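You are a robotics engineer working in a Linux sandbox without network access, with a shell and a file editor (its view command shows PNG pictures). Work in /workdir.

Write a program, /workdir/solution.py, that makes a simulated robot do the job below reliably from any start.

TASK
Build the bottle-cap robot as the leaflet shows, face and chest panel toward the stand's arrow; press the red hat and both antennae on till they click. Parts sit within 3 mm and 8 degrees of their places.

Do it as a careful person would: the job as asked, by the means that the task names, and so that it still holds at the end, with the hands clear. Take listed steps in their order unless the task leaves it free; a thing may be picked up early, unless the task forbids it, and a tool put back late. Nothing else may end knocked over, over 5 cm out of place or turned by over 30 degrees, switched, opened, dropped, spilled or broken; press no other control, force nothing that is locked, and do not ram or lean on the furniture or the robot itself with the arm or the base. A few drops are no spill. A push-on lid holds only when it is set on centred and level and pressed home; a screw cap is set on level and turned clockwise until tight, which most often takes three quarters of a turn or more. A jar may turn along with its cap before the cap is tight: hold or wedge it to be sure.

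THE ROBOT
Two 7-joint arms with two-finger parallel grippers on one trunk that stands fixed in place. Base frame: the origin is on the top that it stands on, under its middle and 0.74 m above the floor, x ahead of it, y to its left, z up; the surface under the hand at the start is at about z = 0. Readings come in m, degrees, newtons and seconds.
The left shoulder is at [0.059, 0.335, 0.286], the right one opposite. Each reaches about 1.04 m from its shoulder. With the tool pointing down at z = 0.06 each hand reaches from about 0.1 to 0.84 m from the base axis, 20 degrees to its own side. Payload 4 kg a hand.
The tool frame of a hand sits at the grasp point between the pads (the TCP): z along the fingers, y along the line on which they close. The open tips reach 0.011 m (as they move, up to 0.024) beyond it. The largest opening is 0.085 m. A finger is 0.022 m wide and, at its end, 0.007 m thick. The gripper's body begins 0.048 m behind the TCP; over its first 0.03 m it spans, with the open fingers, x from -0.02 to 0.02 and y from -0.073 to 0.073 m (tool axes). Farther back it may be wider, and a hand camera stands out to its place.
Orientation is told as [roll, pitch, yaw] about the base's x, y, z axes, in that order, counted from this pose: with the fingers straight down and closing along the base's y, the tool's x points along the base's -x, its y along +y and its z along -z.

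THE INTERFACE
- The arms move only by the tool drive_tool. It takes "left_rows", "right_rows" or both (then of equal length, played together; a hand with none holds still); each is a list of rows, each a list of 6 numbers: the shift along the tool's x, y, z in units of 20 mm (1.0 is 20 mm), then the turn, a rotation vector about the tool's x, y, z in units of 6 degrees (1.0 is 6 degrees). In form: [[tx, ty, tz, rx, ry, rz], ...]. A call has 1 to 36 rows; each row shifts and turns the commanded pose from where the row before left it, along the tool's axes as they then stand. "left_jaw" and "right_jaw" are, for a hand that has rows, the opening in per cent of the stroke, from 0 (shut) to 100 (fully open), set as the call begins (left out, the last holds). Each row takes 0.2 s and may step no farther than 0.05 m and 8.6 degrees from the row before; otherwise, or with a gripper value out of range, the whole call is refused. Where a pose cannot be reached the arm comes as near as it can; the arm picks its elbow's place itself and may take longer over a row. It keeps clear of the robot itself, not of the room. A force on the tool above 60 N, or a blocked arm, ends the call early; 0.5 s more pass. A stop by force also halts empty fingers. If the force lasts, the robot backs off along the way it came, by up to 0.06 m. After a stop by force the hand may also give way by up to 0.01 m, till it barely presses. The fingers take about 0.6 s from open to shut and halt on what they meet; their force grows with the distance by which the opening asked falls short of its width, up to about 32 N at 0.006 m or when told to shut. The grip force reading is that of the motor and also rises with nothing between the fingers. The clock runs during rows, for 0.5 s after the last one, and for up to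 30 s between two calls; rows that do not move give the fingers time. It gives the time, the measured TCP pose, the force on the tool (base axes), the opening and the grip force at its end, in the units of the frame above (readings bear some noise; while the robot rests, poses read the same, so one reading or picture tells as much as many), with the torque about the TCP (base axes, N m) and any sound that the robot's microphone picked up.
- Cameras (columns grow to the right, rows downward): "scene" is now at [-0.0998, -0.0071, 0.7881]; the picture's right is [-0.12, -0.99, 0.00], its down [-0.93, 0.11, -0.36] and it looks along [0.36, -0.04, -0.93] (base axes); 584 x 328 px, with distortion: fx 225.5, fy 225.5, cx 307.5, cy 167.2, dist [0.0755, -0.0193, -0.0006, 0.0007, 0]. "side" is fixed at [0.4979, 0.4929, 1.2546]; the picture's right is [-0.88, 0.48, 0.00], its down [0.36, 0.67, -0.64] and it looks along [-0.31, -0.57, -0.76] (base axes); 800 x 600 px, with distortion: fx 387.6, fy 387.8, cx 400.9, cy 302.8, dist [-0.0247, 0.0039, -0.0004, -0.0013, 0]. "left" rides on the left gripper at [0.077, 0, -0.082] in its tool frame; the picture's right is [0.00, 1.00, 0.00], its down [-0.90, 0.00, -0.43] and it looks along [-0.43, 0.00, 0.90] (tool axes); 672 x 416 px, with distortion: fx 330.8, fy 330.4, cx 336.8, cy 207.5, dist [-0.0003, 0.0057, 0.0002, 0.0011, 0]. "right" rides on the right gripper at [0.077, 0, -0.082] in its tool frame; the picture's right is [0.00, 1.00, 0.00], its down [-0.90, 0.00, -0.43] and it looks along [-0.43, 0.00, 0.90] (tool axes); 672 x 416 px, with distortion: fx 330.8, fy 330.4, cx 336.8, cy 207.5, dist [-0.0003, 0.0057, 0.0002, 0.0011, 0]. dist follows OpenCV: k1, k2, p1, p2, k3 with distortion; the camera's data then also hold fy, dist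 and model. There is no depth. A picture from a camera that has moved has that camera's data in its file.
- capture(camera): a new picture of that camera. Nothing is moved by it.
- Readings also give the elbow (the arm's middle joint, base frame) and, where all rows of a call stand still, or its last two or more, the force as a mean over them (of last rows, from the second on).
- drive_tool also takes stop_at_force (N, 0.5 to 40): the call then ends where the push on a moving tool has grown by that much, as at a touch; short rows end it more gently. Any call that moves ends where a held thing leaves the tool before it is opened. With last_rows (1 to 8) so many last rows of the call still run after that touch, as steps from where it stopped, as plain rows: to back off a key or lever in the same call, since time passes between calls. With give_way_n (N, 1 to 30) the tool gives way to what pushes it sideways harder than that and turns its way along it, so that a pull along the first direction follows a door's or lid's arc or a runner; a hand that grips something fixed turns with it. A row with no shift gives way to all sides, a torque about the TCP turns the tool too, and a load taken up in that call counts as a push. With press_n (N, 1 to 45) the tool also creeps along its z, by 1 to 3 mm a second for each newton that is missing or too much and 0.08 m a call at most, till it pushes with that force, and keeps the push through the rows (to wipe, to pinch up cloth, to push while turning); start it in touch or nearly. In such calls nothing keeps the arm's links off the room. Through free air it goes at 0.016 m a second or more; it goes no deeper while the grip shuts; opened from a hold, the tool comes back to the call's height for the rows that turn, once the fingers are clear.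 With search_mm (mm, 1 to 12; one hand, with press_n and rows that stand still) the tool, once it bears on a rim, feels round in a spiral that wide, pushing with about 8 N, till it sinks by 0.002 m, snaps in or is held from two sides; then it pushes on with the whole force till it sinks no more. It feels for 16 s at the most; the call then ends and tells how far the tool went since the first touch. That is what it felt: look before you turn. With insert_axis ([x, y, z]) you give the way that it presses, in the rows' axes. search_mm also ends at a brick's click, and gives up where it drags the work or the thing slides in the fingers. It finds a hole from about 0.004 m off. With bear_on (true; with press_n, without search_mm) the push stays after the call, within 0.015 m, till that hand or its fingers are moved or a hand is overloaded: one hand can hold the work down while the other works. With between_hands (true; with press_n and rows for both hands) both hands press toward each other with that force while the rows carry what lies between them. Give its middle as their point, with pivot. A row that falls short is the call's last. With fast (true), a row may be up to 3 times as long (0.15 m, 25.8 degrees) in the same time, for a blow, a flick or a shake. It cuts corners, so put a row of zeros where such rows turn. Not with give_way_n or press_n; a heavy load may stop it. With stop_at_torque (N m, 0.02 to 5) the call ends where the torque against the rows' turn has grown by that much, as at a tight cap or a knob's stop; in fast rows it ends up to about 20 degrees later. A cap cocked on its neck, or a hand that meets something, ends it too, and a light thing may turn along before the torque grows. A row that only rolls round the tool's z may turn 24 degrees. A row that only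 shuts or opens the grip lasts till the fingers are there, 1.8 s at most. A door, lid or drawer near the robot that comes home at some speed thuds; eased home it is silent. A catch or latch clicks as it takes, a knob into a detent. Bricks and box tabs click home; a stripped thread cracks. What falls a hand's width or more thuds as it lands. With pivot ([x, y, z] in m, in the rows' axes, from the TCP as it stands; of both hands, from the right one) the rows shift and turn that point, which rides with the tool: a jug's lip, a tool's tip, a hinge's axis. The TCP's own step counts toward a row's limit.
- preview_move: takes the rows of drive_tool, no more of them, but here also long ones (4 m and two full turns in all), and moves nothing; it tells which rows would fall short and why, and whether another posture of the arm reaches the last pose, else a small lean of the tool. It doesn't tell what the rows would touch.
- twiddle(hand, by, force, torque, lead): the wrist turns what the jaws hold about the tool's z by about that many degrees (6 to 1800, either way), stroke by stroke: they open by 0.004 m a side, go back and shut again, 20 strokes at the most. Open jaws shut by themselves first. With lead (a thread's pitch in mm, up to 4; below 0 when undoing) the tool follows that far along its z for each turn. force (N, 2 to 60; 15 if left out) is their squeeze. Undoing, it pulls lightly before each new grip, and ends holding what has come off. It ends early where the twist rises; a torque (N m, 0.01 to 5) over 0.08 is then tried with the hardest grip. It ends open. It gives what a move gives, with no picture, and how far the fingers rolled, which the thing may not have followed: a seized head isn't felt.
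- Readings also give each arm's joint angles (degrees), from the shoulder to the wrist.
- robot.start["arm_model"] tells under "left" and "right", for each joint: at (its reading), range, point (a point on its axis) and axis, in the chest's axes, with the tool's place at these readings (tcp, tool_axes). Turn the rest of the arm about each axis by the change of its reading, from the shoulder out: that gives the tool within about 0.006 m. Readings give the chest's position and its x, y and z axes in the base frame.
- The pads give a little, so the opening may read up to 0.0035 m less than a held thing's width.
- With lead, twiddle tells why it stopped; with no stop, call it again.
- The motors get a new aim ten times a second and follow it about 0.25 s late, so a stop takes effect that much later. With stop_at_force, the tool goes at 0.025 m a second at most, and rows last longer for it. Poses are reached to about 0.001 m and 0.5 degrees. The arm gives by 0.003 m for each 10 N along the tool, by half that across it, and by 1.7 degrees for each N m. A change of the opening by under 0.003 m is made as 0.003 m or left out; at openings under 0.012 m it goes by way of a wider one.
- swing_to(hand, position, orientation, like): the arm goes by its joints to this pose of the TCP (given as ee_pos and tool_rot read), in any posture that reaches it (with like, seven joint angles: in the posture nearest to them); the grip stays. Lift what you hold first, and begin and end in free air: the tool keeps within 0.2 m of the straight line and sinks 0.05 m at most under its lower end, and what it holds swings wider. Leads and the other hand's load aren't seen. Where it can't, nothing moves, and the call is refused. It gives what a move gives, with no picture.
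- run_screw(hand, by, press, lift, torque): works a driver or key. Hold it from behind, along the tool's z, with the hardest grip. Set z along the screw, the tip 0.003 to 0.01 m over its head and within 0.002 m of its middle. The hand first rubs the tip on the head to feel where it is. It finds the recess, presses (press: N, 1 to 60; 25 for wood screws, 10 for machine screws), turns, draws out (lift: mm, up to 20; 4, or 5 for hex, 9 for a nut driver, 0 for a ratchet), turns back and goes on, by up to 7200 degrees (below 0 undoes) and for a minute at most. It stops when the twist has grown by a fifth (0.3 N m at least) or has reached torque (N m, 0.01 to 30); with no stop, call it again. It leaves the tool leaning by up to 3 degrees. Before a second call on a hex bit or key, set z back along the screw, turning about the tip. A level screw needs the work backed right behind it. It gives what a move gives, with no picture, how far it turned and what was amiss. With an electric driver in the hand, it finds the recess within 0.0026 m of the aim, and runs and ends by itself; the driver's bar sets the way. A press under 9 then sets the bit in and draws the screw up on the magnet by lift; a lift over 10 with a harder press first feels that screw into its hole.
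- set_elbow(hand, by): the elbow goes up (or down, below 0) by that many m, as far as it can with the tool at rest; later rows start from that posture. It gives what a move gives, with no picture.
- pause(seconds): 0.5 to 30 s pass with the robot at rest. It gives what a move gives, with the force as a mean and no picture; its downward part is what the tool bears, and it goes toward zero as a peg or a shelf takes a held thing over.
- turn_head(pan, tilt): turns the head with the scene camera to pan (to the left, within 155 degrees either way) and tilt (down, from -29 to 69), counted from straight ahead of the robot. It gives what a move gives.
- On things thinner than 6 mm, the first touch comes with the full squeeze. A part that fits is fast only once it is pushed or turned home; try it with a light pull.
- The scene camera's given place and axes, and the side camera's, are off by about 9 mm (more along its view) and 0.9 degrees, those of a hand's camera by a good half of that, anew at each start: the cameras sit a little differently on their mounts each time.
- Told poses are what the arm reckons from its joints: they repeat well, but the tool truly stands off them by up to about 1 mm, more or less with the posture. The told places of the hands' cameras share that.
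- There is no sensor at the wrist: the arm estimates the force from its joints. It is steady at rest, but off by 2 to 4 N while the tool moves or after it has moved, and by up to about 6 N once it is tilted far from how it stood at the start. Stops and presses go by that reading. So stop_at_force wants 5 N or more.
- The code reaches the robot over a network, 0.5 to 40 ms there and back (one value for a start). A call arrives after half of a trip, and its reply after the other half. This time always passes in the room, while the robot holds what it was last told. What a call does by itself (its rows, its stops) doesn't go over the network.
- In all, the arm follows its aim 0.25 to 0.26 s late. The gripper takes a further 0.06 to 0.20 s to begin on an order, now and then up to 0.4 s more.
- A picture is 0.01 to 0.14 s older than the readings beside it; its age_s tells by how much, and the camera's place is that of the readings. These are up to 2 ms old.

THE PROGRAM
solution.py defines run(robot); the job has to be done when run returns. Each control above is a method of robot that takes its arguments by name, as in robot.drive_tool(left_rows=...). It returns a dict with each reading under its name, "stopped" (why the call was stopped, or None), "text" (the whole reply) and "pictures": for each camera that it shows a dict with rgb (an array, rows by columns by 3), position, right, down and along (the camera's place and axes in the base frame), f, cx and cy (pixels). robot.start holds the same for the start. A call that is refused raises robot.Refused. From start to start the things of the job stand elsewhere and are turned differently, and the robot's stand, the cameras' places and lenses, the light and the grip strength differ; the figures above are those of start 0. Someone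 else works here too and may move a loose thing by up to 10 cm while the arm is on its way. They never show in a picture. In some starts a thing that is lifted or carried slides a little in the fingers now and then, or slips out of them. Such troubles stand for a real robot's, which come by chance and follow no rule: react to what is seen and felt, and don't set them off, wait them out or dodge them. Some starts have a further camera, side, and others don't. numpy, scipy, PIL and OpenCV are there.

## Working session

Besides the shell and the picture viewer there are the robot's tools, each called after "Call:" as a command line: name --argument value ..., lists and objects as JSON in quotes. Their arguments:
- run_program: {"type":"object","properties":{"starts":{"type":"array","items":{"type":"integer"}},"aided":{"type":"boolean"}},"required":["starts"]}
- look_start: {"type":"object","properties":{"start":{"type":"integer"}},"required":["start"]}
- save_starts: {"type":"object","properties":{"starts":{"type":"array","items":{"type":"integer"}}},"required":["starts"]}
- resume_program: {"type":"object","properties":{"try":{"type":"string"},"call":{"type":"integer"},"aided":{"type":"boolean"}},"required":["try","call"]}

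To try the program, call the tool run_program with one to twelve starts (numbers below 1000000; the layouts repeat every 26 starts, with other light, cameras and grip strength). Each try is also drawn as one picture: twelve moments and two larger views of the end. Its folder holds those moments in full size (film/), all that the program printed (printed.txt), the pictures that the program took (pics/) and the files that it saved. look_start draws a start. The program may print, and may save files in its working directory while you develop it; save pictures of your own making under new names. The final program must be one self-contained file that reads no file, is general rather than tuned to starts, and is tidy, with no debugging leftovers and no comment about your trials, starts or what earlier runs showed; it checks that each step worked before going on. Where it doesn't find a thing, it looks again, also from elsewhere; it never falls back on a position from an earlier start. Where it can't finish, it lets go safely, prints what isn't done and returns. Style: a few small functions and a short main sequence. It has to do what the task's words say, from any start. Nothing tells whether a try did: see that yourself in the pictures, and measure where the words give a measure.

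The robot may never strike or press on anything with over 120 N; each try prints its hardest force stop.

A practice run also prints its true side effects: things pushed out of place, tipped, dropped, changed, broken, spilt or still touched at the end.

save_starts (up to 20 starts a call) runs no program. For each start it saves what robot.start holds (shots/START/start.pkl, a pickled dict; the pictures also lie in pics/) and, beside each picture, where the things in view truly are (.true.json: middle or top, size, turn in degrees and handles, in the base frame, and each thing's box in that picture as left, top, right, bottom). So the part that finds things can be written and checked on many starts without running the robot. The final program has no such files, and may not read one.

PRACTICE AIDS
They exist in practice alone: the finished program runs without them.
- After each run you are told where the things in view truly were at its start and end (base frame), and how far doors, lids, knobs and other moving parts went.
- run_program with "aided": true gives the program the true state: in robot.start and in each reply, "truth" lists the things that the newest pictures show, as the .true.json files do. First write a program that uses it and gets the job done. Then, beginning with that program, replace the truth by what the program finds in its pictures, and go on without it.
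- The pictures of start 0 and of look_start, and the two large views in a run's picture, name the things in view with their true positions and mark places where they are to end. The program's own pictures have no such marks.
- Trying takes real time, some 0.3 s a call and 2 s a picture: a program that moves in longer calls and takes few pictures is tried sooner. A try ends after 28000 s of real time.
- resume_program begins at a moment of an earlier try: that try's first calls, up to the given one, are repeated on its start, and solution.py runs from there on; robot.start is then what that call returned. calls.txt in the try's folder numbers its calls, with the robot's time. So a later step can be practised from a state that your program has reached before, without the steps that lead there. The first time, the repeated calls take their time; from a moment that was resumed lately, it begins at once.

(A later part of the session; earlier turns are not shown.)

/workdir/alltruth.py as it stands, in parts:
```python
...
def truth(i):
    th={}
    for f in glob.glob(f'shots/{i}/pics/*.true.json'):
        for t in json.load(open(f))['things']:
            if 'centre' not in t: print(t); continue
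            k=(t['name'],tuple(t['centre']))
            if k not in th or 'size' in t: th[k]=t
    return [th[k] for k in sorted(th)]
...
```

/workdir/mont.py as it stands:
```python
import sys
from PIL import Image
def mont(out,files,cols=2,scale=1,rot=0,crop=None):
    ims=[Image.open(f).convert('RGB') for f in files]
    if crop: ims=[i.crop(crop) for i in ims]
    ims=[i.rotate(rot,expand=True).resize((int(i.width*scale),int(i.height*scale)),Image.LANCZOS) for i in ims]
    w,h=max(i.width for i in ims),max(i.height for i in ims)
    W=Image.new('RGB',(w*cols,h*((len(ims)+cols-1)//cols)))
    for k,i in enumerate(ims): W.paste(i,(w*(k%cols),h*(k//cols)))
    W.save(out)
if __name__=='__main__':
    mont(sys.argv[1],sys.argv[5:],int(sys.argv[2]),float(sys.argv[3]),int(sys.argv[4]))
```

```bash
cd /workdir && cat vis0.py && cat geo.py
```

```text
import numpy as np, cv2
from scipy.spatial import ConvexHull
from scipy.spatial.transform import Rotation
np.set_printoptions(suppress=True,precision=4,linewidth=200)
MM=1e-3
def unit(v): return v/np.linalg.norm(v,axis=-1,keepdims=True)
def turn(axis,deg): return Rotation.from_euler(axis,deg,degrees=True).as_matrix()
def pose(R=np.eye(3),p=(0,0,0)):
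    T=np.eye(4);T[:3,:3],T[:3,3]=R,p;return T
def apply(T,P): return np.asarray(P)@T[:3,:3].T+T[:3,3]
inv=np.linalg.inv
def lathe(*profile,x=0,y=0,n=24):
    a=np.arange(n)*2*np.pi/n
    k=2/(1+np.cos(np.pi/n))
    return np.vstack([np.c_[x+k*r*np.cos(a),y+k*r*np.sin(a),np.full(n,z)] for r,z in profile])
def slab(w,d,z0,z1,corner=0,x=0,y=0):
    a=np.radians([q+k for q in (0,90,180,270) for k in (np.linspace(0,90,7) if corner else [45])])
    sx=np.repeat([1,-1,-1,1],len(a)//4); sy=np.repeat([1,1,-1,-1],len(a)//4)
    o=np.c_[x+sx*(w/2-corner)+corner*np.cos(a),y+sy*(d/2-corner)+corner*np.sin(a)]
    return np.vstack([np.c_[o,np.full(len(o),z)] for z in (z0,z1)])
def patch(outline,z):
    o=np.asarray(outline,float)[:,:2]
    return np.vstack([np.c_[o,np.full(len(o),z+0.02)],[*o.mean(0),z+0.1]])
def spot(r,z,x=0,y=0): return patch(lathe((r,0),x=x,y=y,n=16),z)
def ball(r,z): return lathe(*[(r*np.sin(a),z+r*np.cos(a)) for a in np.linspace(0.15,np.pi-0.15,10)],n=20)

class Shape:
    def __init__(self,*solids,pitch=2.5):
        planes,edges,self.src=[],[],[];off=0
        self.solids=[p*MM for _,p in solids]; self.colours=[c for c,_ in solids]
        for k,(colour,pts) in enumerate(solids):
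            h=ConvexHull(pts); eq=h.equations
            planes.append(np.unique(eq.round(6),axis=0)*[1,1,1,MM])
            for f,(tri,nb) in enumerate(zip(h.simplices,h.neighbors)):
                for c,g in enumerate(nb):
                    if g>f and eq[f,:3]@eq[g,:3]<1-1e-7:
                        i,j=np.delete(tri,c); L=np.linalg.norm(pts[j]-pts[i]); n=max(1,round(L/pitch))
                        for lam in (np.arange(n)+.5)/n:
                            edges.append([*(pts[i]+lam*(pts[j]-pts[i]))*MM,*(pts[j]-pts[i])/L,*eq[f,:3],*eq[g,:3],k,L/n])
                            self.src.append((off+i,off+j,lam))
            off+=len(pts)
        self.planes=np.vstack(planes); self.first=np.cumsum([0]+[len(p) for p in planes[:-1]])
        e=np.array(edges); self.P,self.T,self.N1,self.N2,self.solid=e[:,:3],e[:,3:6],e[:,6:9],e[:,9:12],e[:,12].astype(int)
        self.len=e[:,13]
        self.sharp=(self.N1*self.N2).sum(1)<0.5
    def hides(self,eye,P,grow=0):
        den=(P-eye)@self.planes[:,:3].T; t=-(self.planes[:,:3]@eye+self.planes[:,3]-grow)/np.where(np.abs(den)<1e-12,1e-12,den)
        a=np.maximum.reduceat(np.where(den<=-1e-12,t,0),self.first,axis=1); b=np.minimum.reduceat(np.where(den>-1e-12,t,1),self.first,axis=1)
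        return ((b-a)>0.004).any(1)
    def outline(self,eye):
        f1,f2=((eye-self.P)*self.N1).sum(1)>0,((eye-self.P)*self.N2).sum(1)>0
        i=np.flatnonzero(((f1!=f2)|(f1&self.sharp))&(np.array(self.colours)[self.solid]!='any'))
        i=i[~self.hides(eye,self.P[i],-0.00003)]
        return i,(f1!=f2)[i]

HUES={'red':(0,12,.5),'orange':(25,10,.55),'yellow':(46,8,.6),'green':(125,28,.3),'blue':(221,14,.45),'purple':(277,20,.33),'wood':(32,14,.25)}
def ramp(v,a,b): return np.clip((v-a)/(b-a),0,1)
class Shot:
    def __init__(self,pic,tool,mount):
        K=np.array([[pic['f'],0,pic['cx']],[0,pic['fy'],pic['cy']],[0,0,1]])
        self.K=K; self.tool=tool; self.mount=mount
        self.told=pose(np.array([pic['right'],pic['down'],pic['along']]).T,pic['position'])
        U,_,V=np.linalg.svd(self.told[:3,:3]); self.told[:3,:3]=U@V
        h,w=pic['rgb'].shape[:2]
        mx,my=cv2.initUndistortRectifyMap(K,np.array(pic['dist'],float),None,K,(w,h),cv2.CV_32FC1)
        self.rgb=cv2.remap(pic['rgb'].astype(np.float32),mx,my,cv2.INTER_CUBIC,borderMode=cv2.BORDER_REPLICATE)
        sm=np.clip(cv2.GaussianBlur(self.rgb,(0,0),0.7),1,255)
        H,S,V=cv2.split(cv2.cvtColor(sm,cv2.COLOR_RGB2HSV))
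        m=(S<np.percentile(S,50))&(V>np.percentile(V,60))&(V<250)
        white=np.median(sm[m],axis=0) if m.sum()>100 else np.array([200.,200,200])
        H,S,V=cv2.split(cv2.cvtColor((sm/white).astype(np.float32),cv2.COLOR_RGB2HSV))
        self.maps={c:ramp(np.abs((H-h0+180)%360-180),dh+6,dh-2)*ramp(S,s-.12,s+.03) for c,(h0,dh,s) in HUES.items()}
        self.maps['white']=ramp(S,.28,.12)*ramp(V,.3,.5); self.maps['black']=ramp(V,.55,.3)
        self.maps['any']=np.full_like(V,.5)
        self.blinds=[]; self.fix=np.eye(4)
    @property
    def cam(self): return self.told@self.mount[0]@self.fix
    def pixels(self,P):
        c=apply(inv(self.cam),P); return c[...,:2]/np.maximum(c[...,2:],1e-3)*np.diag(self.K)[:2]+self.K[:2,2]
def sample(img,uv):
    uv=uv.astype(np.float32); return cv2.remap(img,uv[...,0],uv[...,1],cv2.INTER_LINEAR,borderMode=cv2.BORDER_REPLICATE)

def match(shape,T,shot,reach,others=()):
    eye=shot.cam[:3,3]
    i,rim=shape.outline(apply(inv(T),eye)); P=apply(T,shape.P[i]); uv=shot.pixels(P)
    h,w=shot.rgb.shape[:2]
    ok=(uv>3).all(1)&(uv<[w-4,h-4]).all(1)
    for s,S,grow in list(shot.blinds)+list(others): ok&=~s.hides(apply(inv(S),eye),apply(inv(S),P),grow)
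    i,rim,P,uv=i[ok],rim[ok],P[ok],uv[ok]
    if len(i)<3: return None
    t=shot.pixels(P+shape.T[i]@T[:3,:3].T*1e-4)-uv; tl=np.linalg.norm(t,axis=1)*10*shape.len[i]; t=unit(t); n=t[:,::-1]*[1,-1]
    out=shot.pixels(P+unit(shape.N1[i]+shape.N2[i])@T[:3,:3].T*1e-4)-uv
    n*=np.where((out*n).sum(1)<0,-1,1)[:,None]
    s=np.arange(-reach-2,reach+2.1,.5); line=uv[:,None]+s[:,None]*n[:,None]
    prof=sum(sample(shot.rgb,line+k*t[:,None]) for k in (-1,0,1))/3
    g=np.linalg.norm(prof[:,5:-3]-prof[:,3:-5],axis=2)
    mem=np.zeros(line.shape[:2]); cols=np.array(shape.colours)[shape.solid[i]]
    for c in set(cols): mem[cols==c]=sample(shot.maps[c],line[cols==c])
    like=(.15+mem[:,:-8])*np.where(rim[:,None],1.25-mem[:,8:],.25+mem[:,8:])
    peak=np.zeros_like(g,bool); peak[:,1:-1]=(g[:,1:-1]>=g[:,:-2])&(g[:,1:-1]>g[:,2:])
    score=np.sqrt(g)*like*peak*np.exp(-.5*(s[4:-4]/(.8*reach))**2)
    k=np.clip(score.argmax(1),1,g.shape[1]-2); r=np.arange(len(k))
    a,b,c=g[r,k-1],g[r,k],g[r,k+1]
    d=s[4:-4][k]+.25*np.clip((a-c)/np.minimum(a-2*b+c,-1e-6),-2,2)
    wt=ramp(b,3,14)*ramp(like[r,k],0,.6)*(score[r,k]>0)*np.where(rim,1,.4)
    return dict(i=i,P=P,n=n,at=uv+d[:,None]*n,d=d,w=wt,size=np.minimum(tl/3,1),rim=rim)

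def nudge(T,x,centre):
    R=Rotation.from_rotvec(x[3:]).as_matrix(); return pose(R@T[:3,:3],R@(T[:3,3]-centre)+centre+x[:3])
def draw(shot,things,scale=1):
    im=cv2.resize(np.clip(shot.rgb,0,255).astype(np.uint8),None,fx=scale,fy=scale,interpolation=cv2.INTER_CUBIC)[...,::-1].copy()
    for shape,T in things:
        i,rim=shape.outline(apply(inv(T),shot.cam[:3,3]))
        for u,v in (shot.pixels(apply(T,shape.P[i]))+.5)*scale-.5: cv2.circle(im,(int(round(u)),int(round(v))),1 if scale>2 else 0,(255,255,0),-1)
    return im
from vis0 import *
import pickle
R0=np.diag([-1.,1.,-1.])
def load(run,side,mount):
    out=[]
    for tag,r in pickle.load(open(f'runs/{run}/{side}.pkl','rb')):
        s=Shot(r['pictures'][side],pose(turn('xyz',r[side+'_tool_rot'])@R0,r[side+'_ee_pos']),mount); s.tag=tag; s.r=r; s.side=side; s.opening=r[side+'_opening']; out.append(s)
    return out
def fingers(op):
    h=op*500; tip=24-13*(op/0.085)**2.5
    S=[]
    for s in (1,-1):
        S.append(('black',np.array([[x,s*(h+y),tip+z] for x in (-11,11) for y,z in ((0,0),(7,0),(0,-45),(14,-15),(18,-45))],float)))
        S.append(('black',np.array([[x,s*y,z] for x in (-19,19) for y,z in ((h+2,tip-40),(h+26,tip-40),(0,-48),(0,-90),(50+h*.55,-80),(50+h*.55,-60))],float)))
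    return Shape(*S,pitch=4)
def joint(jobs,shots,calib,free,reaches=(12,8,5,3,2,2),verbose=True):
    """jobs: list of dict(f=model fn, d=dims dict, T=pose, sig=6 sigmas, tags)"""
    mounts=[]
    for s in shots:
        if not any(s.mount is m for m in mounts): mounts.append(s.mount)
    shots=[s for s in shots if any(s.tag in j['tags'] for j in jobs)]
    for j in jobs: j.setdefault('T0',j['T'].copy())
    for it,reach in enumerate(reaches):
        keys=[(k,n) for k,j in enumerate(jobs) for n in (j['d'] if free and reach<=5 else [])]
        N=6*len(jobs)+6*len(mounts)+len(keys)+6*len(shots); A=np.zeros((N,N)); B=np.zeros(N); res={}
        shapes=[Shape(*j['f'](**j['d'])) for j in jobs]
        for k,(j,sh) in enumerate(zip(jobs,shapes)):
            base=np.vstack([p for _,p in j['f'](**j['d'])]); src=np.array(sh.src); I,J,L=src[:,0].astype(int),src[:,1].astype(int),src[:,2:]
            dP={}
            for kk,n in keys:
                if kk==k:
                    dv=(np.vstack([p for _,p in j['f'](**{**j['d'],n:j['d'][n]+.01})])-base)/.01*MM; dP[n]=dv[I]*(1-L)+dv[J]*L
            for s in shots:
                if s.tag not in j['tags']: continue
                m=match(sh,j['T'],s,reach,[(o,q['T'],0.0005) for o,q in zip(shapes,jobs) if q is not j])
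                if m is None: continue
                P=m['P']; uv=s.pixels(P); G=np.stack([((s.pixels(P+e*1e-5)-uv)*m['n']).sum(1)/1e-5 for e in np.eye(3)],1)
                Jm=np.zeros((len(P),N)); Jm[:,6*k:6*k+6]=np.c_[G,np.cross(P-j['T'][:3,3],G)]
                mi=6*len(jobs)+6*[s.mount is q for q in mounts].index(True); Gc=G@s.cam[:3,:3]; Pc=apply(inv(s.cam),P)
                Jm[:,mi:mi+6]=-np.c_[Gc,np.cross(Pc,Gc)]
                si=N-6*len(shots)+6*shots.index(s); Jm[:,si:si+6]=Jm[:,mi:mi+6]
                for n in dP: Jm[:,6*len(jobs)+6*len(mounts)+keys.index((k,n))]=(dP[n][m['i']]@j['T'][:3,:3].T*G).sum(1)
                w=m['w']*m['size']/(1+(m['d']/(reach/3))**2)
                A+=Jm.T@(Jm*w[:,None]); B+=Jm.T@(w*m['d']); res.setdefault(k,[]).append(np.sqrt((w*m['d']**2).sum()/w.sum()))
            e=np.r_[j['T0'][:3,3]-j['T'][:3,3],Rotation.from_matrix(j['T0'][:3,:3]@j['T'][:3,:3].T).as_rotvec()]; iw=1/np.array(j['sig'])**2
            A[6*k:6*k+6,6*k:6*k+6]+=np.diag(iw); B[6*k:6*k+6]+=iw*e
        o=6*len(jobs)
        for q in mounts:
            A[o:o+6,o:o+6]+=np.diag(1/np.array([.005]*3+[.01]*3 if calib else [1e-7]*6)**2); o+=6
        A[o:o+len(keys),o:o+len(keys)]+=np.eye(len(keys))*1.0; o+=len(keys)
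        for s in shots:
            iw=1/np.array([.0005]*3+[.002]*3)**2*PW; A[o:o+6,o:o+6]+=np.diag(iw); B[o:o+6]-=iw*np.r_[s.fix[:3,3],Rotation.from_matrix(s.fix[:3,:3]).as_rotvec()]; o+=6
        x=np.linalg.solve(A,B)
        for k,j in enumerate(jobs): j['T']=nudge(j['T'],x[6*k:6*k+6],j['T'][:3,3])
        o=6*len(jobs)
        for q in mounts: q[0]=q[0]@nudge(np.eye(4),x[o:o+6],np.zeros(3)); o+=6
        for (k,n),v in zip(keys,x[o:]): jobs[k]['d'][n]+=v
        o+=len(keys)
        for s in shots: s.fix=s.fix@nudge(np.eye(4),x[o:o+6],np.zeros(3)); o+=6
    if verbose:
        for k,j in enumerate(jobs): print(j['f'].__name__,j['T'][:3,3],Rotation.from_matrix(j['T'][:3,:3]).as_euler('xyz',degrees=True).round(1),{n:round(float(v),2) for n,v in j['d'].items()},np.round(res.get(k,[]),2))
        if calib:
            for s in shots: print(s.side,s.tag,(s.fix[:3,3]*1000).round(2),Rotation.from_matrix(s.fix[:3,:3]).as_rotvec(degrees=True).round(2),'shift at target',((apply(s.cam,[0,0,.22])-apply(s.told@s.mount[0],[0,0,.22]))*1000).round(2))
            for q in mounts: print('mount',q[0][:3,3]*1000,Rotation.from_matrix(q[0][:3,:3]).as_rotvec(degrees=True))
PW=1
FLAT=[.02,.02,1e-4,1e-4,1e-4,.3]
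def show(jobs,shots,out,w=160,cols=4,size=450):
    ims=[]
    for j,s in shots:
        sh=Shape(*j['f'](**j['d'])); c=s.pixels(apply(j['T'],np.vstack(sh.solids))); ww=np.ptp(c,axis=0).max()*1.15; c=(c.max(0)+c.min(0))/2
        sc=size/ww; im=draw(s,[(sh,j['T'])],sc); ims.append(cv2.getRectSubPix(im,(size,size),tuple(map(float,np.round(c*sc))))[::-1,::-1])
    while len(ims)%cols: ims.append(ims[0]*0)
    cv2.imwrite(out,np.vstack([np.hstack(ims[k:k+cols]) for k in range(0,len(ims),cols)]))
```

View /workdir/start0/pics/000_scene.png

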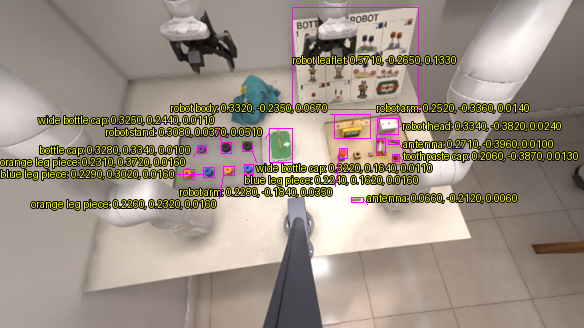

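```bash
cd /workdir && cat alltruth.py && python3 -c "
from alltruth import *
import json
t=truth(0)
for x in t: print(json.dumps(x))
for i in range(26):
    t=truth(i)
    print(i, '; '.join(f\"{x['name'][-7:]} {[round(v,3) for v in x.get('middle',x.get('top'))]} {x.get('turn')}\" for x in t if any(k in x['name'] for k in ('stand','arm','anten','tooth','head','body'))))
"
```

```text
import json,glob,pickle,sys
def truth(i):
    th={}
    for f in glob.glob(f'shots/{i}/pics/*.true.json'):
        for t in json.load(open(f))['things']:
            if 'centre' not in t: print(t); continue
            k=(t['name'],tuple(t['centre']))
            if k not in th or 'size' in t: th[k]=t
    return [th[k] for k in sorted(th)]
if __name__=='__main__':
  for i in range(26):
    s=pickle.load(open(f'shots/{i}/start.pkl','rb'))
    print('== start',i, s['left_ee_pos'],s['right_ee_pos'],s['head pan, tilt'], s['pictures']['scene']['rgb'].shape[:2],s['pictures']['scene']['f'],s['pictures']['left']['f'])
    for t in truth(i):
        if 'leg' in t['name'] or 'wide' in t['name']: continue
        print('   ',t['name'][:14].ljust(14),t['centre'],t.get('yaw'),t.get('tilt'), '' if 'size' in t else t)
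{"name": "antenna", "centre": [0.066, -0.212, 0.006], "size": [0.012, 0.012, 0.041], "yaw": -179.0, "tilt": 90, "foot_top_z": [-0.001, 0.013]}
{"name": "antenna", "centre": [0.271, -0.396, 0.01], "size": [0.012, 0.012, 0.041], "yaw": -20.0, "tilt": 90, "foot_top_z": [0.003, 0.017]}
{"name": "blue leg piece", "centre": [0.224, 0.162, 0.016], "size": [0.03, 0.03, 0.024], "yaw": -92.0, "tilt": 0, "foot_top_z": [0.004, 0.028]}
{"name": "blue leg piece", "centre": [0.229, 0.302, 0.016], "size": [0.03, 0.03, 0.024], "yaw": -92.0, "tilt": 0, "foot_top_z": [0.004, 0.028]}
{"name": "bottle cap", "centre": [0.328, 0.334, 0.01], "size": [0.03, 0.03, 0.012], "yaw": -92.0, "tilt": 0, "foot_top_z": [0.004, 0.016], "box": [477, 15, 513, 50]}
{"name": "orange leg piece", "centre": [0.226, 0.232, 0.016], "size": [0.03, 0.03, 0.024], "yaw": -92.0, "tilt": 0, "foot_top_z": [0.004, 0.028]}
{"name": "orange leg piece", "centre": [0.231, 0.372, 0.016], "size": [0.03, 0.03, 0.024], "yaw": -92.0, "tilt": 0, "foot_top_z": [0.004, 0.028]}
{"name": "robot arm", "centre": [0.228, -0.184, 0.035], "size": [0.028, 0.028, 0.062], "yaw": -89.0, "tilt": 0, "foot_top_z": [0.004, 0.066]}
{"name": "robot arm", "centre": [0.252, -0.336, 0.014], "size": [0.028, 0.028, 0.062], "yaw": 70.0, "tilt": 80, "foot_top_z": [-0.008, 0.036]}
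{"name": "robot body", "centre": [0.332, -0.235, 0.067], "size": [0.132, 0.042, 0.126], "yaw": -89.0, "tilt": 0, "foot_top_z": [0.004, 0.13]}
{"name": "robot head", "centre": [0.334, -0.382, 0.024], "size": [0.06, 0.042, 0.04], "yaw": -89.0, "tilt": 0, "foot_top_z": [0.004, 0.044]}
{"name": "robot leaflet", "centre": [0.571, -0.265, 0.133], "size": [0.42, 0.193, 0.265], "yaw": -89.0, "tilt": 0, "foot_top_z": [0.0, 0.265], "box": [-5, 167, 177, 396]}
{"name": "robot stand", "centre": [0.308, 0.037, 0.051], "size": [0.124, 0.08, 0.102], "yaw": 0.0, "tilt": 0, "foot_top_z": [0.0, 0.102], "box": [147, -3, 241, 77]}
{"name": "toothpaste cap", "centre": [0.206, -0.387, 0.013], "size": [0.022, 0.021, 0.018], "yaw": 78.0, "tilt": 0, "foot_top_z": [0.004, 0.022]}
{"name": "wide bottle cap", "centre": [0.322, 0.164, 0.011], "size": [0.038, 0.038, 0.014], "yaw": -92.0, "tilt": 0, "foot_top_z": [0.004, 0.018], "box": [304, 2, 343, 47]}
{"name": "wide bottle cap", "centre": [0.325, 0.244, 0.011], "size": [0.038, 0.038, 0.014], "yaw": -92.0, "tilt": 0, "foot_top_z": [0.004, 0.018], "box": [385, 6, 425, 51]}Traceback (most recent call last):
  File "<string>", line 8, in <module>
    print(i, '; '.join(f"{x['name'][-7:]} {[round(v,3) for v in x.get('middle',x.get('top'))]} {x.get('turn')}" for x in t if any(k in x['name'] for k in ('stand','arm','anten','tooth','head','body'))))
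             ~~~~~~~~~^^^^^^^^^^^^^^^^^^^^^^^^^^^^^^^^^^^^^^^^^^^^^^^^^^^^^^^^^^^^^^^^^^^^^^^^^^^^^^^^^^^^^^^^^^^^^^^^^^^^^^^^^^^^^^^^^^^^^^^^^^^^^^^^^^^^^^^^^^^^^^^^^^^^^^^^^^^^^^^^^^^^^^^^^^^^^^^^^^^
  File "<string>", line 8, in <genexpr>
    print(i, '; '.join(f"{x['name'][-7:]} {[round(v,3) for v in x.get('middle',x.get('top'))]} {x.get('turn')}" for x in t if any(k in x['name'] for k in ('stand','arm','anten','tooth','head','body'))))
                                                                ~~~~~^^^^^^^^^^^^^^^^^^^^^^^
TypeError: 'NoneType' object is not iterable
```

```bash
cd /workdir && cat g1.py g2.py | head -120; cat runs/007_start0/printed.txt | tail -30; ls runs
```

```text
from geo import *
mL,mR=[np.eye(4)],[np.eye(4)]
L=load('007_start0','left',mL);R=load('007_start0','right',mR)
for s in L+R: s.blinds=[(fingers(s.opening),s.tool,0.004)]
print([(i,s.tag) for i,s in enumerate(R)])
def stand(gw,gd,gc,h,sp,r,top,a0,a1,a2,aw,bw):
    return [('any',slab(124,80,0,h-.6,gc+2)),('green',slab(gw,gd,h-.1,h,gc)),*[('wood',lathe((r,h),(r,top-3),(r*.6,top-.4),x=x,n=12)) for x in (-sp,sp)],
      ('white',patch([(-bw,-a0),(bw,-a0),(bw,-a1),(-bw,-a1)],h)),('white',patch([(-aw,-a1),(aw,-a1),(0,-a2)],h))]
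j=dict(f=stand,d=dict(gw=120,gd=76,gc=20,h=16,sp=22.5,r=3,top=102,a0=12.4,a1=22.6,a2=36,aw=11.4,bw=4.2),T=pose(p=(0.308,0.037,0)),sig=FLAT,tags=['stand'])
joint([j],L+R,True,False,(16,12,10,8,6,5,5))
joint([j],L+R,True,True,(5,5,4,3,3,2,2,2,2,2,2,2))
show([j],[(j,s) for s in (L[0],L[1],L[3],L[5],R[0],R[1],R[3],R[5])],'v/a.png')
pickle.dump((mL,mR),open('mounts0.pkl','wb'))
cv2.imwrite('v/b.png',np.hstack([draw(s,[(fingers(s.opening),s.tool)],1) for s in (R[-1],R[-3],R[-5])]))
from geo import *
mL,mR=pickle.load(open('mounts0.pkl','rb'))
L=load('007_start0','left',mL);R=load('007_start0','right',mR)
for s in L+R: s.blinds=[(fingers(s.opening),s.tool,0.004)]
def stand(gw,gd,gc,h,sp,r,top,a0,a1,a2,aw,bw):
    return [('any',slab(124,80,0,h-.6,gc+2)),('green',slab(gw,gd,h-.1,h,gc)),*[('wood',lathe((r,h),(r,top-3),(r*.6,top-.4),x=x,n=12)) for x in (-sp,sp)],
      ('white',patch([(-bw,-a0),(bw,-a0),(bw,-a1),(-bw,-a1)],h)),('white',patch([(-aw,-a1),(aw,-a1),(0,-a2)],h))]
def mk(name,col):
    def f(r,h,hole): return [(col,lathe((r,0),(r,h-1),(r-1,h))),('black',spot(hole,h))]
    f.__name__=name; return f
def body(w,d,h,bw,bd,bt,hx,hr,r,top):
    return [('yellow',np.vstack([slab(w-5,d-5,0,h,1.5),slab(w,d,2.5,h-2.5,4)])),('wood',slab(bw,bd,h,bt)),('wood',lathe((r,bt),(r,top-3),(r*.6,top-.4),n=12)),
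      *[('hole',spot(hr,bt,x)) for x in (-hx,hx)]]
def head(w,d,h,r,ax,ar): return [('white',slab(w,d,0,h)),('black',spot(r,h)),*[('black',spot(ar,h,x)) for x in (-ax,ax)]]
def hat(r0,r1,h): return [('red',lathe((r0,0),(r1,h-1.5),(r1-1.2,h)))]
def arm(r,z0,z1,sr,t1,tr): return [('red',lathe((r,z0),(r,z1-1),(r-1,z1))),('white',lathe((sr,t1),(sr,z0))),('red',lathe((sr,t1),(sr-.6,t1/2),(tr,1),(tr-1,0)))]
def antenna(pr,z0,r,z1,z2,r2,br,bz): return [('wood',lathe((pr*.6,0),(pr,1.5),(pr,z0),n=12)),('green',lathe((r,z0),(r,z1),(r2,z2))),('red',ball(br,bz))]
def tray(w,d,h,by,x1,x2,x3,x4,s1,h1,r1,s2,h2,r2):
    return [*[('wood',slab(s1,s1,4,h1,x=x,y=by)) for x in (x1,x2)],*[('wood',slab(s2,s2,4,h2,x=x,y=by)) for x in (x3,x4)],('black',spot(r1,h1,x2,by)),*[('black',spot(r2,h2,x,by)) for x in (x3,x4)]]
for s in L+R: s.maps['hole']=s.maps['any']
def P(x,y,z,yaw,tilt=0): return pose(turn('z',yaw)@turn('y',tilt),(x,y,z))
LY=[.02,.02,.003,.1,.1,.3]
T=['body','head','parts','arm','ant']
J=[dict(f=stand,d=dict(gw=119.2,gd=75,gc=19.5,h=16.2,sp=22.1,r=3,top=102,a0=12,a1=22.1,a2=35.5,aw=11.4,bw=4.1),T=P(0.3073,0.037,0,0),sig=FLAT,tags=['stand']),
 dict(f=mk('wide','black'),d=dict(r=19,h=14,hole=3.75),T=P(.325,.244,.004,0),sig=FLAT,tags=['caps']),
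 dict(f=mk('neck','purple'),d=dict(r=15,h=12,hole=3.75),T=P(.328,.334,.004,0),sig=FLAT,tags=['caps']),
 dict(f=mk('leg','orange'),d=dict(r=15,h=24,hole=3.75),T=P(.226,.232,.004,0),sig=FLAT,tags=['caps','legs']),
 dict(f=mk('leg','blue'),d=dict(r=15,h=24,hole=3.75),T=P(.224,.162,.004,0),sig=FLAT,tags=['caps','legs']),
 dict(f=body,d=dict(w=76,d=42,h=60,bw=132,bd=22,bt=64,hx=55,hr=7,r=3,top=126),T=P(.332,-.235,.004,-89),sig=FLAT,tags=['body']),
 dict(f=head,d=dict(w=60,d=42,h=40,r=3.75,ax=21,ar=2.6),T=P(.334,-.382,.004,-89),sig=FLAT,tags=T),
 dict(f=hat,d=dict(r0=11,r1=8,h=18),T=P(.206,-.387,.004,0),sig=FLAT,tags=T),
 dict(f=arm,d=dict(r=14,z0=50,z1=62,sr=5.5,t1=12,tr=3),T=P(.228,-.184,.004,0),sig=FLAT,tags=T),
 dict(f=arm,d=dict(r=14,z0=50,z1=62,sr=5.5,t1=12,tr=3),T=P(.252,-.336,.014,-20,80)@pose(p=(0,0,-.031)),sig=LY,tags=T),
 dict(f=antenna,d=dict(pr=2.2,z0=8,r=6,z1=24,z2=31,r2=3,br=6,bz=35),T=P(.271,-.396,.010,-110,90)@pose(p=(0,0,-.0205)),sig=LY,tags=T),
 dict(f=tray,d=dict(w=300,d=210,h=14,by=-55,x1=-115,x2=-45,x3=10,x4=60,s1=24,h1=26,r1=7,s2=16,h2=16,r2=2.6),T=P(.284,-.298,0,-89),sig=[.001,.001,1e-5,1e-5,1e-5,.05],tags=T)]
if __name__=='__main__':
  joint(J,L+R,False,False,(8,6),False)
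  joint(J,L+R,False,True,(5,5,5,5,4,3,3,2,2,2))
  show(J,[(J[1],L[7]),(J[2],L[8]),(J[3],L[9]),(J[5],R[6]),(J[5],R[11]),(J[6],R[12]),(J[7],R[17]),(J[8],R[19]),(J[9],R[15]),(J[10],R[16]),(J[10],R[13]),(J[11],R[18])],'v/a.png')
right swing [  40   18    0  124  -32   29 -103] [ 0.308  -0.0186  0.144 ] -> [ 0.3087 -0.0188  0.144 ] [0.1, -19.6, 89.9] [  39   18    0  124  -32   29 -102] None [0.0, -1.1, 0.5] 0.0851 81.4 []
right swing [ 54  28   0  96   0  56 -54] [0.3331 0.037  0.1748] -> [0.3334 0.0368 0.1749] [0.1, 0.4, 180.0] [ 53  28   0  96   1  56 -54] None [1.3, -0.3, 0.0] 0.0851 85.6 []
right swing [53 44  0 70 -2 81 -8] [0.3499 0.0789 0.1637] -> [0.35   0.0789 0.1636] [0.1, -14.5, -135.1] [52 44 -2 70 -1 81 -9] None [1.4, -0.1, -0.1] 0.0851 89.6 []
right swing [60 32  0 88  3 63 29] [0.308  0.0738 0.1721] -> [0.3076 0.0736 0.1724] [-0.1, -4.3, -90.2] [58 32 -2 89  4 63 28] None [1.4, 0.2, -0.5] 0.0851 93.1 []
right swing [59 26  0 99 -1 55 91] [0.2862 0.0496 0.1748] -> [0.2863 0.0499 0.1746] [0.0, 0.2, -30.2] [57 26 -2 99  1 55 90] None [0.3, -0.6, 0.8] 0.0851 98.0 []
right swing [ 37   3   0 115   0  62  93] [ 0.3  -0.15  0.25] -> [ 0.3    -0.1504  0.2503] [0.2, -0.1, -49.9] [ 40   3   4 115   0  62  94] None [0.3, 0.2, 0.2] 0.0851 100.9 []
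right swing [ 47   5   0 127  19  51  71] [ 0.294  -0.1897  0.1937] -> [ 0.2938 -0.1898  0.1934] [-0.2, -14.3, -49.9] [ 47   5   0 127  18  51  71] None [0.8, -1.1, -0.5] 0.0851 102.7 []
right swing [ 23   6   0 121  -1  53  67] [ 0.332  -0.2099  0.2048] -> [ 0.3324 -0.2098  0.2047] [0.0, 0.7, -90.1] [ 25   6   2 121  -1  53  68] None [0.5, 0.3, 0.8] 0.0851 105.5 []
right swing [ 28  -6   0 135  12  37 -37] [ 0.3214 -0.235   0.2068] -> [ 0.3218 -0.2356  0.2065] [0.1, 15.4, 179.9] [ 26  -5  -2 135  11  37 -36] None [0.4, -2.7, -0.3] 0.0851 112.4 []
right swing [ 14  18   0 108  -3  64 -13] [ 0.3802 -0.235   0.1984] -> [ 0.3797 -0.2354  0.1988] [0.1, -9.5, -179.9] [ 14  18  -1 108  -2  64 -13] None [0.4, -1.3, 0.4] 0.0851 115.4 []
right swing [  8   8   0 120  -5  54 -65] [ 0.3504 -0.2669  0.2021] -> [ 0.3503 -0.2667  0.2023] [0.0, -4.7, 120.1] [  9   8   1 120  -6  54 -64] None [1.0, 0.8, 0.1] 0.0851 119.7 []
right swing [-16  -3   0 139 -28  43 -83] [ 0.2971 -0.2954  0.1881] -> [ 0.2969 -0.2953  0.1882] [-0.2, -19.5, 59.9] [-15  -4   1 140 -28  43 -83] None [0.4, -0.4, 1.3] 0.0851 122.6 []
right swing [-41  17   0 135 -33  37 -50] [ 0.3133 -0.4179  0.1198] -> [ 0.3133 -0.4177  0.1194] [-0.2, -19.5, 60.0] [-40  17   2 136 -34  37 -49] None [0.6, -0.9, 0.8] 0.0851 126.0 []
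right swing [-16  18   0 133  -9  30 -67] [ 0.334  -0.3838  0.1015] -> [ 0.334  -0.3841  0.1015] [-0.1, -4.5, 89.9] [-15  18   2 133 -10  30 -65] None [-0.2, 0.1, 0.2] 0.0851 128.9 []
right swing [-13  14   0 140  -4  20  16] [ 0.3234 -0.382   0.1007] -> [ 0.3234 -0.3823  0.1005] [-0.1, 5.3, 179.9] [-15  15  -2 140  -2  20  14] None [0.5, -0.7, 0.2] 0.0851 134.7 []
right swing [-12  11   0 146   0  22  12] [ 0.259  -0.37    0.0995] -> [ 0.2586 -0.3699  0.0994] [-0.2, 0.4, -179.8] [-62  23 -64 145  42  31 -37] None [1.2, 1.0, 0.3] 0.0851 139.3 []
right swing [-24  27   0 131 -10  41 -12] [ 0.2693 -0.3843  0.0786] -> [ 0.2694 -0.384   0.0787] [-0.2, -19.4, 135.2] [-24  27   1 131 -11  41 -11] None [0.9, 1.6, 0.0] 0.0851 143.8 []
right swing [-46  33   0 131 -17  45  -9] [ 0.2281 -0.4122  0.0683] -> [ 0.2279 -0.4128  0.0683] [-0.1, -29.6, 110.2] [-45  33   1 131 -17  45  -8] None [0.9, 0.4, 0.7] 0.0851 146.5 []
right swing [  8   8   0 141  -1  36  -7] [ 0.2568 -0.3     0.1248] -> [ 0.2565 -0.3     0.1255] [0.1, -4.3, 179.9] [  5   8  -3 141   0  36  -8] None [0.9, -0.4, 0.6] 0.0851 150.5 []
right swing [ 28  -1   0 119   0  62  12] [ 0.3  -0.2   0.25] -> [ 0.2996 -0.1999  0.2499] [0.2, -0.2, -139.8] [ 20   0  -8 118   0  62  12] None [0.4, 0.9, -0.5] 0.0851 153.6 []
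right swing [ 55  23   0 124  11  52  17] [ 0.2352 -0.1592  0.1198] -> [ 0.2354 -0.1591  0.1194] [0.0, -19.6, -99.9] [ 53  23  -2 124  11  52  17] None [1.4, -0.9, -0.7] 0.0851 155.7 []
right swing [ 72  21   0 140  -6  39  -6] [ 0.0867 -0.1761  0.0898] -> [ 0.0866 -0.1764  0.09  ] [0.1, -19.3, -120.0] [ 71  21  -1 140  -6  38  -7] None [2.4, 0.5, 0.0] 0.0851 158.7 []
right swing [ 28  -1   0 119   0  62 -28] [ 0.3  -0.2   0.25] -> [ 0.3001 -0.1999  0.2505] [-0.2, -0.2, 180.0] [ 34  -1   6 119   0  62 -28] None [0.6, 0.2, 0.9] 0.0851 162.3 []
left swing [  32   -4    0   87  -29   78 -121] [0.3    0.0019 0.486 ] -> [0.2998 0.0021 0.4855] [0.1, -34.6, -90.2] [  28   -4   -4   87  -30   78 -120] None [1.1, 1.3, -0.7] 0.0851 168.7 []
right go [ 0.3  -0.2   0.25] -> [ 0.2998 -0.1996  0.2501] [-0.1, -0.2, -179.9] [ 35  -1   6 119   0  62 -28] None [0.7, 0.2, 0.9] 0.0 171.2 []
right swing [  28   -1    0  119    0   62 -118] [ 0.3  -0.2   0.25] -> [ 0.3    -0.1999  0.2494] [0.0, -0.1, 90.2] [  32   -1    4  119    0   62 -118] None [0.5, -0.5, -0.3] 0.0 177.4 []
right go [ 0.3  -0.2   0.25] -> [ 0.3    -0.1999  0.2494] [0.0, -0.1, 89.9] [  32   -1    4  119    0   62 -118] None [1.1, -0.4, -0.3] 0.0129 180.4 []
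right go [ 0.3  -0.2   0.25] -> [ 0.2998 -0.2     0.2497] [0.0, -0.1, 89.9] [  32   -1    4  119    0   62 -118] None [0.9, -1.2, 0.1] 0.0299 183.5 []
right go [ 0.3  -0.2   0.25] -> [ 0.2998 -0.2     0.2497] [0.0, -0.1, 89.9] [  32   -1    4  119    0   62 -118] None [0.9, -1.1, 0.0] 0.0428 186.5 []
right go [ 0.3  -0.2   0.25] -> [ 0.2998 -0.2     0.2497] [0.0, -0.1, 89.9] [  32   -1    4  119    0   62 -118] None [1.0, -1.1, 0.0] 0.0851 189.7 []
003_start12
004_start0
005_start0
006_start0
007_start0
```

```bash
cd /workdir && python3 -c "
from alltruth import *
import numpy as np
for i in range(26):
    t=truth(i)
    print(i, ' '.join(f\"{x['name'].split()[-1][:4]}{tuple(int(round(v*1000)) for v in x['centre'])}y{x.get('yaw')}t{x.get('tilt')}\".replace(' ','').replace('.0','') for x in t if any(k in x['name'] for k in ('stand','arm','anten','tooth','head','body','leaf'))))
"; python3 mont.py v/a.png 3 0.9 180 runs/007_start0/pics/*_right.png 2>/dev/null; ls runs/007_start0/pics | head -60
```

```text
0 ante(66,-212,6)y-179t90 ante(271,-396,10)y-20t90 arm(228,-184,35)y-89t0 arm(252,-336,14)y70t80 body(332,-235,67)y-89t0 head(334,-382,24)y-89t0 leaf(571,-265,133)y-89t0 stan(308,37,51)y0t0 cap(206,-387,13)y78t0
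1 ante(179,-397,6)y-85t90 ante(322,-390,10)y96t90 arm(279,-300,35)y-90t0 arm(287,-532,14)y-63t79 body(382,-353,67)y-90t0 head(382,-500,24)y-90t0 leaf(602,-404,133)y-85t0 stan(336,-161,51)y-168t0 cap(165,-441,9)y99t0
2 ante(183,-470,6)y-53t90 ante(321,-359,10)y-168t90 arm(242,-381,14)y13t80 arm(279,-300,35)y-90t0 body(382,-353,67)y-90t0 head(382,-500,24)y-90t0 leaf(625,-454,133)y-88t0 stan(346,-179,51)y165t0 cap(288,-543,13)y-43t0
3 ante(259,-437,10)y-62t90 ante(262,-560,10)y66t90 arm(88,-457,10)y-146t79 arm(229,-350,35)y-90t0 body(332,-403,67)y-90t0 head(332,-550,24)y-90t0 stan(269,-198,51)y35t0 cap(261,-499,13)y61t0
4 ante(112,-611,6)y129t90 arm(229,-350,35)y-90t0 arm(250,-589,14)y-104t79 body(332,-403,67)y-90t0 head(332,-550,24)y-90t0 leaf(558,-433,133)y-96t0 stan(271,-184,51)y164t0
5 ante(189,-306,10)y154t90 ante(253,-380,10)y-133t90 arm(99,-231,10)y-158t79 arm(229,-150,35)y-90t0 body(332,-203,67)y-90t0 head(332,-350,24)y-90t0 leaf(508,-283,133)y-89t0 stan(324,41,51)y161t0 cap(191,-364,13)y63t0
6 arm(246,-360,35)y-96t0 body(342,-424,67)y-96t0 head(326,-570,24)y-96t0 leaf(538,-521,133)y-88t0 stan(284,-183,51)y166t0 cap(263,-494,13)y77t0
7 ante(204,-349,10)y-33t90 ante(274,-329,10)y-93t90 arm(239,-169,35)y-93t0 arm(265,-415,14)y89t79 body(339,-228,67)y-93t0 head(331,-374,24)y-93t0 leaf(531,-225,133)y-89t0 stan(298,49,51)y146t0 cap(263,-272,13)y44t0
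8 ante(200,-360,6)y-160t90 arm(286,-311,35)y-89t0 arm(303,-412,14)y-119t80 body(389,-363,67)y-89t0 head(391,-510,24)y-89t0 leaf(609,-408,133)y-85t0 stan(394,-166,51)y-28t0 cap(314,-557,13)y-48t0
9 ante(49,-452,6)y3t90 ante(241,-565,10)y126t90 arm(238,-355,35)y-93t0 body(338,-413,67)y-93t0 head(330,-560,24)y-93t0 leaf(540,-424,133)y-90t0 stan(285,-173,51)y23t0
10 arm(242,-369,35)y-93t0 body(343,-427,67)y-93t0 head(336,-574,24)y-93t0 leaf(550,-515,133)y-88t0 stan(256,-214,51)y20t0 cap(272,-511,13)y176t0
11 ante(145,-212,6)y-13t90 ante(271,-274,10)y58t90 arm(70,-196,10)y-84t79 arm(229,-150,35)y-90t0 body(332,-203,67)y-90t0 head(332,-350,24)y-90t0 leaf(535,-267,133)y-97t0 stan(233,10,51)y-59t0 cap(188,-364,13)y83t0
12 ante(259,-536,10)y55t90 ante(272,-486,10)y-55t90 body(337,-419,67)y-93t0 head(329,-566,24)y-93t0 leaf(534,-468,133)y-86t0 stan(317,-212,51)y115t0
13 ante(223,-351,10)y54t90 ante(277,-247,10)y-167t90 arm(160,-270,17)y-38t97 arm(229,-150,35)y-90t0 body(332,-203,67)y-90t0 head(332,-350,24)y-90t0 leaf(539,-215,133)y-94t0 stan(213,46,51)y-19t0 cap(92,-257,9)y18t0
14 ante(70,-248,6)y173t90 ante(162,-216,6)y155t90 arm(161,-382,18)y-115t99 arm(229,-150,35)y-90t0 body(332,-203,67)y-90t0 head(332,-350,24)y-90t0 leaf(550,-264,133)y-97t0 stan(283,25,51)y23t0 cap(254,-278,13)y-56t0
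15 ante(160,-302,11)y175t110 ante(268,-313,10)y16t90 arm(214,-230,14)y-125t79 arm(231,-149,35)y-91t0 body(333,-203,67)y-91t0 head(330,-350,24)y-91t0 leaf(544,-225,133)y-84t0 stan(229,3,51)y137t0 cap(256,-254,13)y-104t0
16 ante(224,-244,10)y44t90 ante(280,-254,10)y-63t90 arm(120,-238,10)y-162t79 arm(244,-156,35)y-93t0 body(344,-215,67)y-93t0 head(336,-362,24)y-93t0 leaf(563,-301,133)y-92t0 stan(260,37,51)y-148t0 cap(272,-405,13)y-179t0
17 ante(199,-562,10)y178t90 arm(167,-603,10)y3t79 arm(229,-350,35)y-90t0 body(332,-403,67)y-90t0 head(332,-550,24)y-90t0 stan(297,-185,51)y76t0 cap(272,-576,13)y-170t0
18 ante(245,-496,10)y-66t90 ante(267,-554,10)y162t90 arm(162,-507,10)y-10t80 arm(232,-357,35)y-91t0 body(335,-411,67)y-91t0 head(332,-558,24)y-91t0 leaf(573,-428,133)y-89t0 stan(297,-189,51)y2t0
19 ante(250,-480,10)y103t90 arm(279,-300,35)y-90t0 arm(309,-445,14)y-180t79 body(382,-353,67)y-90t0 head(382,-500,24)y-90t0 leaf(577,-401,133)y-95t0 stan(362,-172,51)y33t0 cap(188,-369,9)y-174t0
20 arm(179,-564,22)y-96t108 arm(229,-350,35)y-90t0 body(332,-403,67)y-90t0 head(332,-550,24)y-90t0 leaf(537,-404,133)y-89t0 stan(345,-185,51)y129t0 cap(278,-465,13)y-94t0
21 ante(265,-563,10)y-9t90 arm(229,-350,35)y-90t0 body(332,-403,67)y-90t0 head(332,-550,24)y-90t0 leaf(549,-415,133)y-95t0 stan(345,-184,51)y-76t0
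22 ante(246,-586,10)y-159t90 ante(279,-438,10)y6t90 arm(229,-350,35)y-90t0 arm(264,-518,14)y140t79 body(332,-403,67)y-90t0 head(332,-550,24)y-90t0 leaf(528,-445,133)y-87t0 stan(263,-214,51)y35t0
23 arm(181,-577,20)y94t94 arm(229,-350,35)y-90t0 body(332,-403,67)y-90t0 head(332,-550,24)y-90t0 leaf(548,-473,133)y-86t0 stan(282,-188,51)y-91t0
24 ante(104,-253,6)y147t90 ante(198,-278,10)y170t90 arm(164,-332,20)y112t90 arm(229,-150,35)y-90t0 body(332,-203,67)y-90t0 head(332,-350,24)y-90t0 leaf(542,-258,133)y-81t0 stan(305,38,51)y-157t0 cap(261,-231,13)y31t0
25 ante(270,-499,10)y-162t90 arm(229,-350,35)y-90t0 body(332,-403,67)y-90t0 head(332,-550,24)y-90t0 leaf(559,-484,133)y-94t0 stan(310,-187,51)y-51t0 cap(270,-463,13)y157t0
000_left.json
000_left.png
000_right.json
000_right.png
000_scene.json
000_scene.png
000_side.json
000_side.png
007_left.json
007_left.png
011_left.json
011_left.png
014_left.json
014_left.png
018_left.json
018_left.png
021_left.json
021_left.png
025_left.json
025_left.png
029_left.json
029_left.png
032_left.json
032_left.png
036_left.json
036_left.png
039_left.json
039_left.png
043_left.json
043_left.png
049_right.json
049_right.png
053_right.json
053_right.png
057_right.json
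057_right.png
060_right.json
060_right.png
064_right.json
064_right.png
068_right.json
068_right.png
072_right.json
072_right.png
076_right.json
076_right.png
080_right.json
080_right.png
083_right.json
083_right.png
087_right.json
087_right.png
090_right.json
090_right.png
094_right.json
094_right.png
097_right.json
097_right.png
101_right.json
101_right.png
```

```bash
cd /workdir && python3 mont.py v/a.png 3 0.9 180 runs/007_start0/pics/{049,060,072,080,094,101}_right.png $(ls runs/007_start0/pics/1[0-9][0-9]_right.png | sed -n '3,8p')
```

```text
(no output)
```

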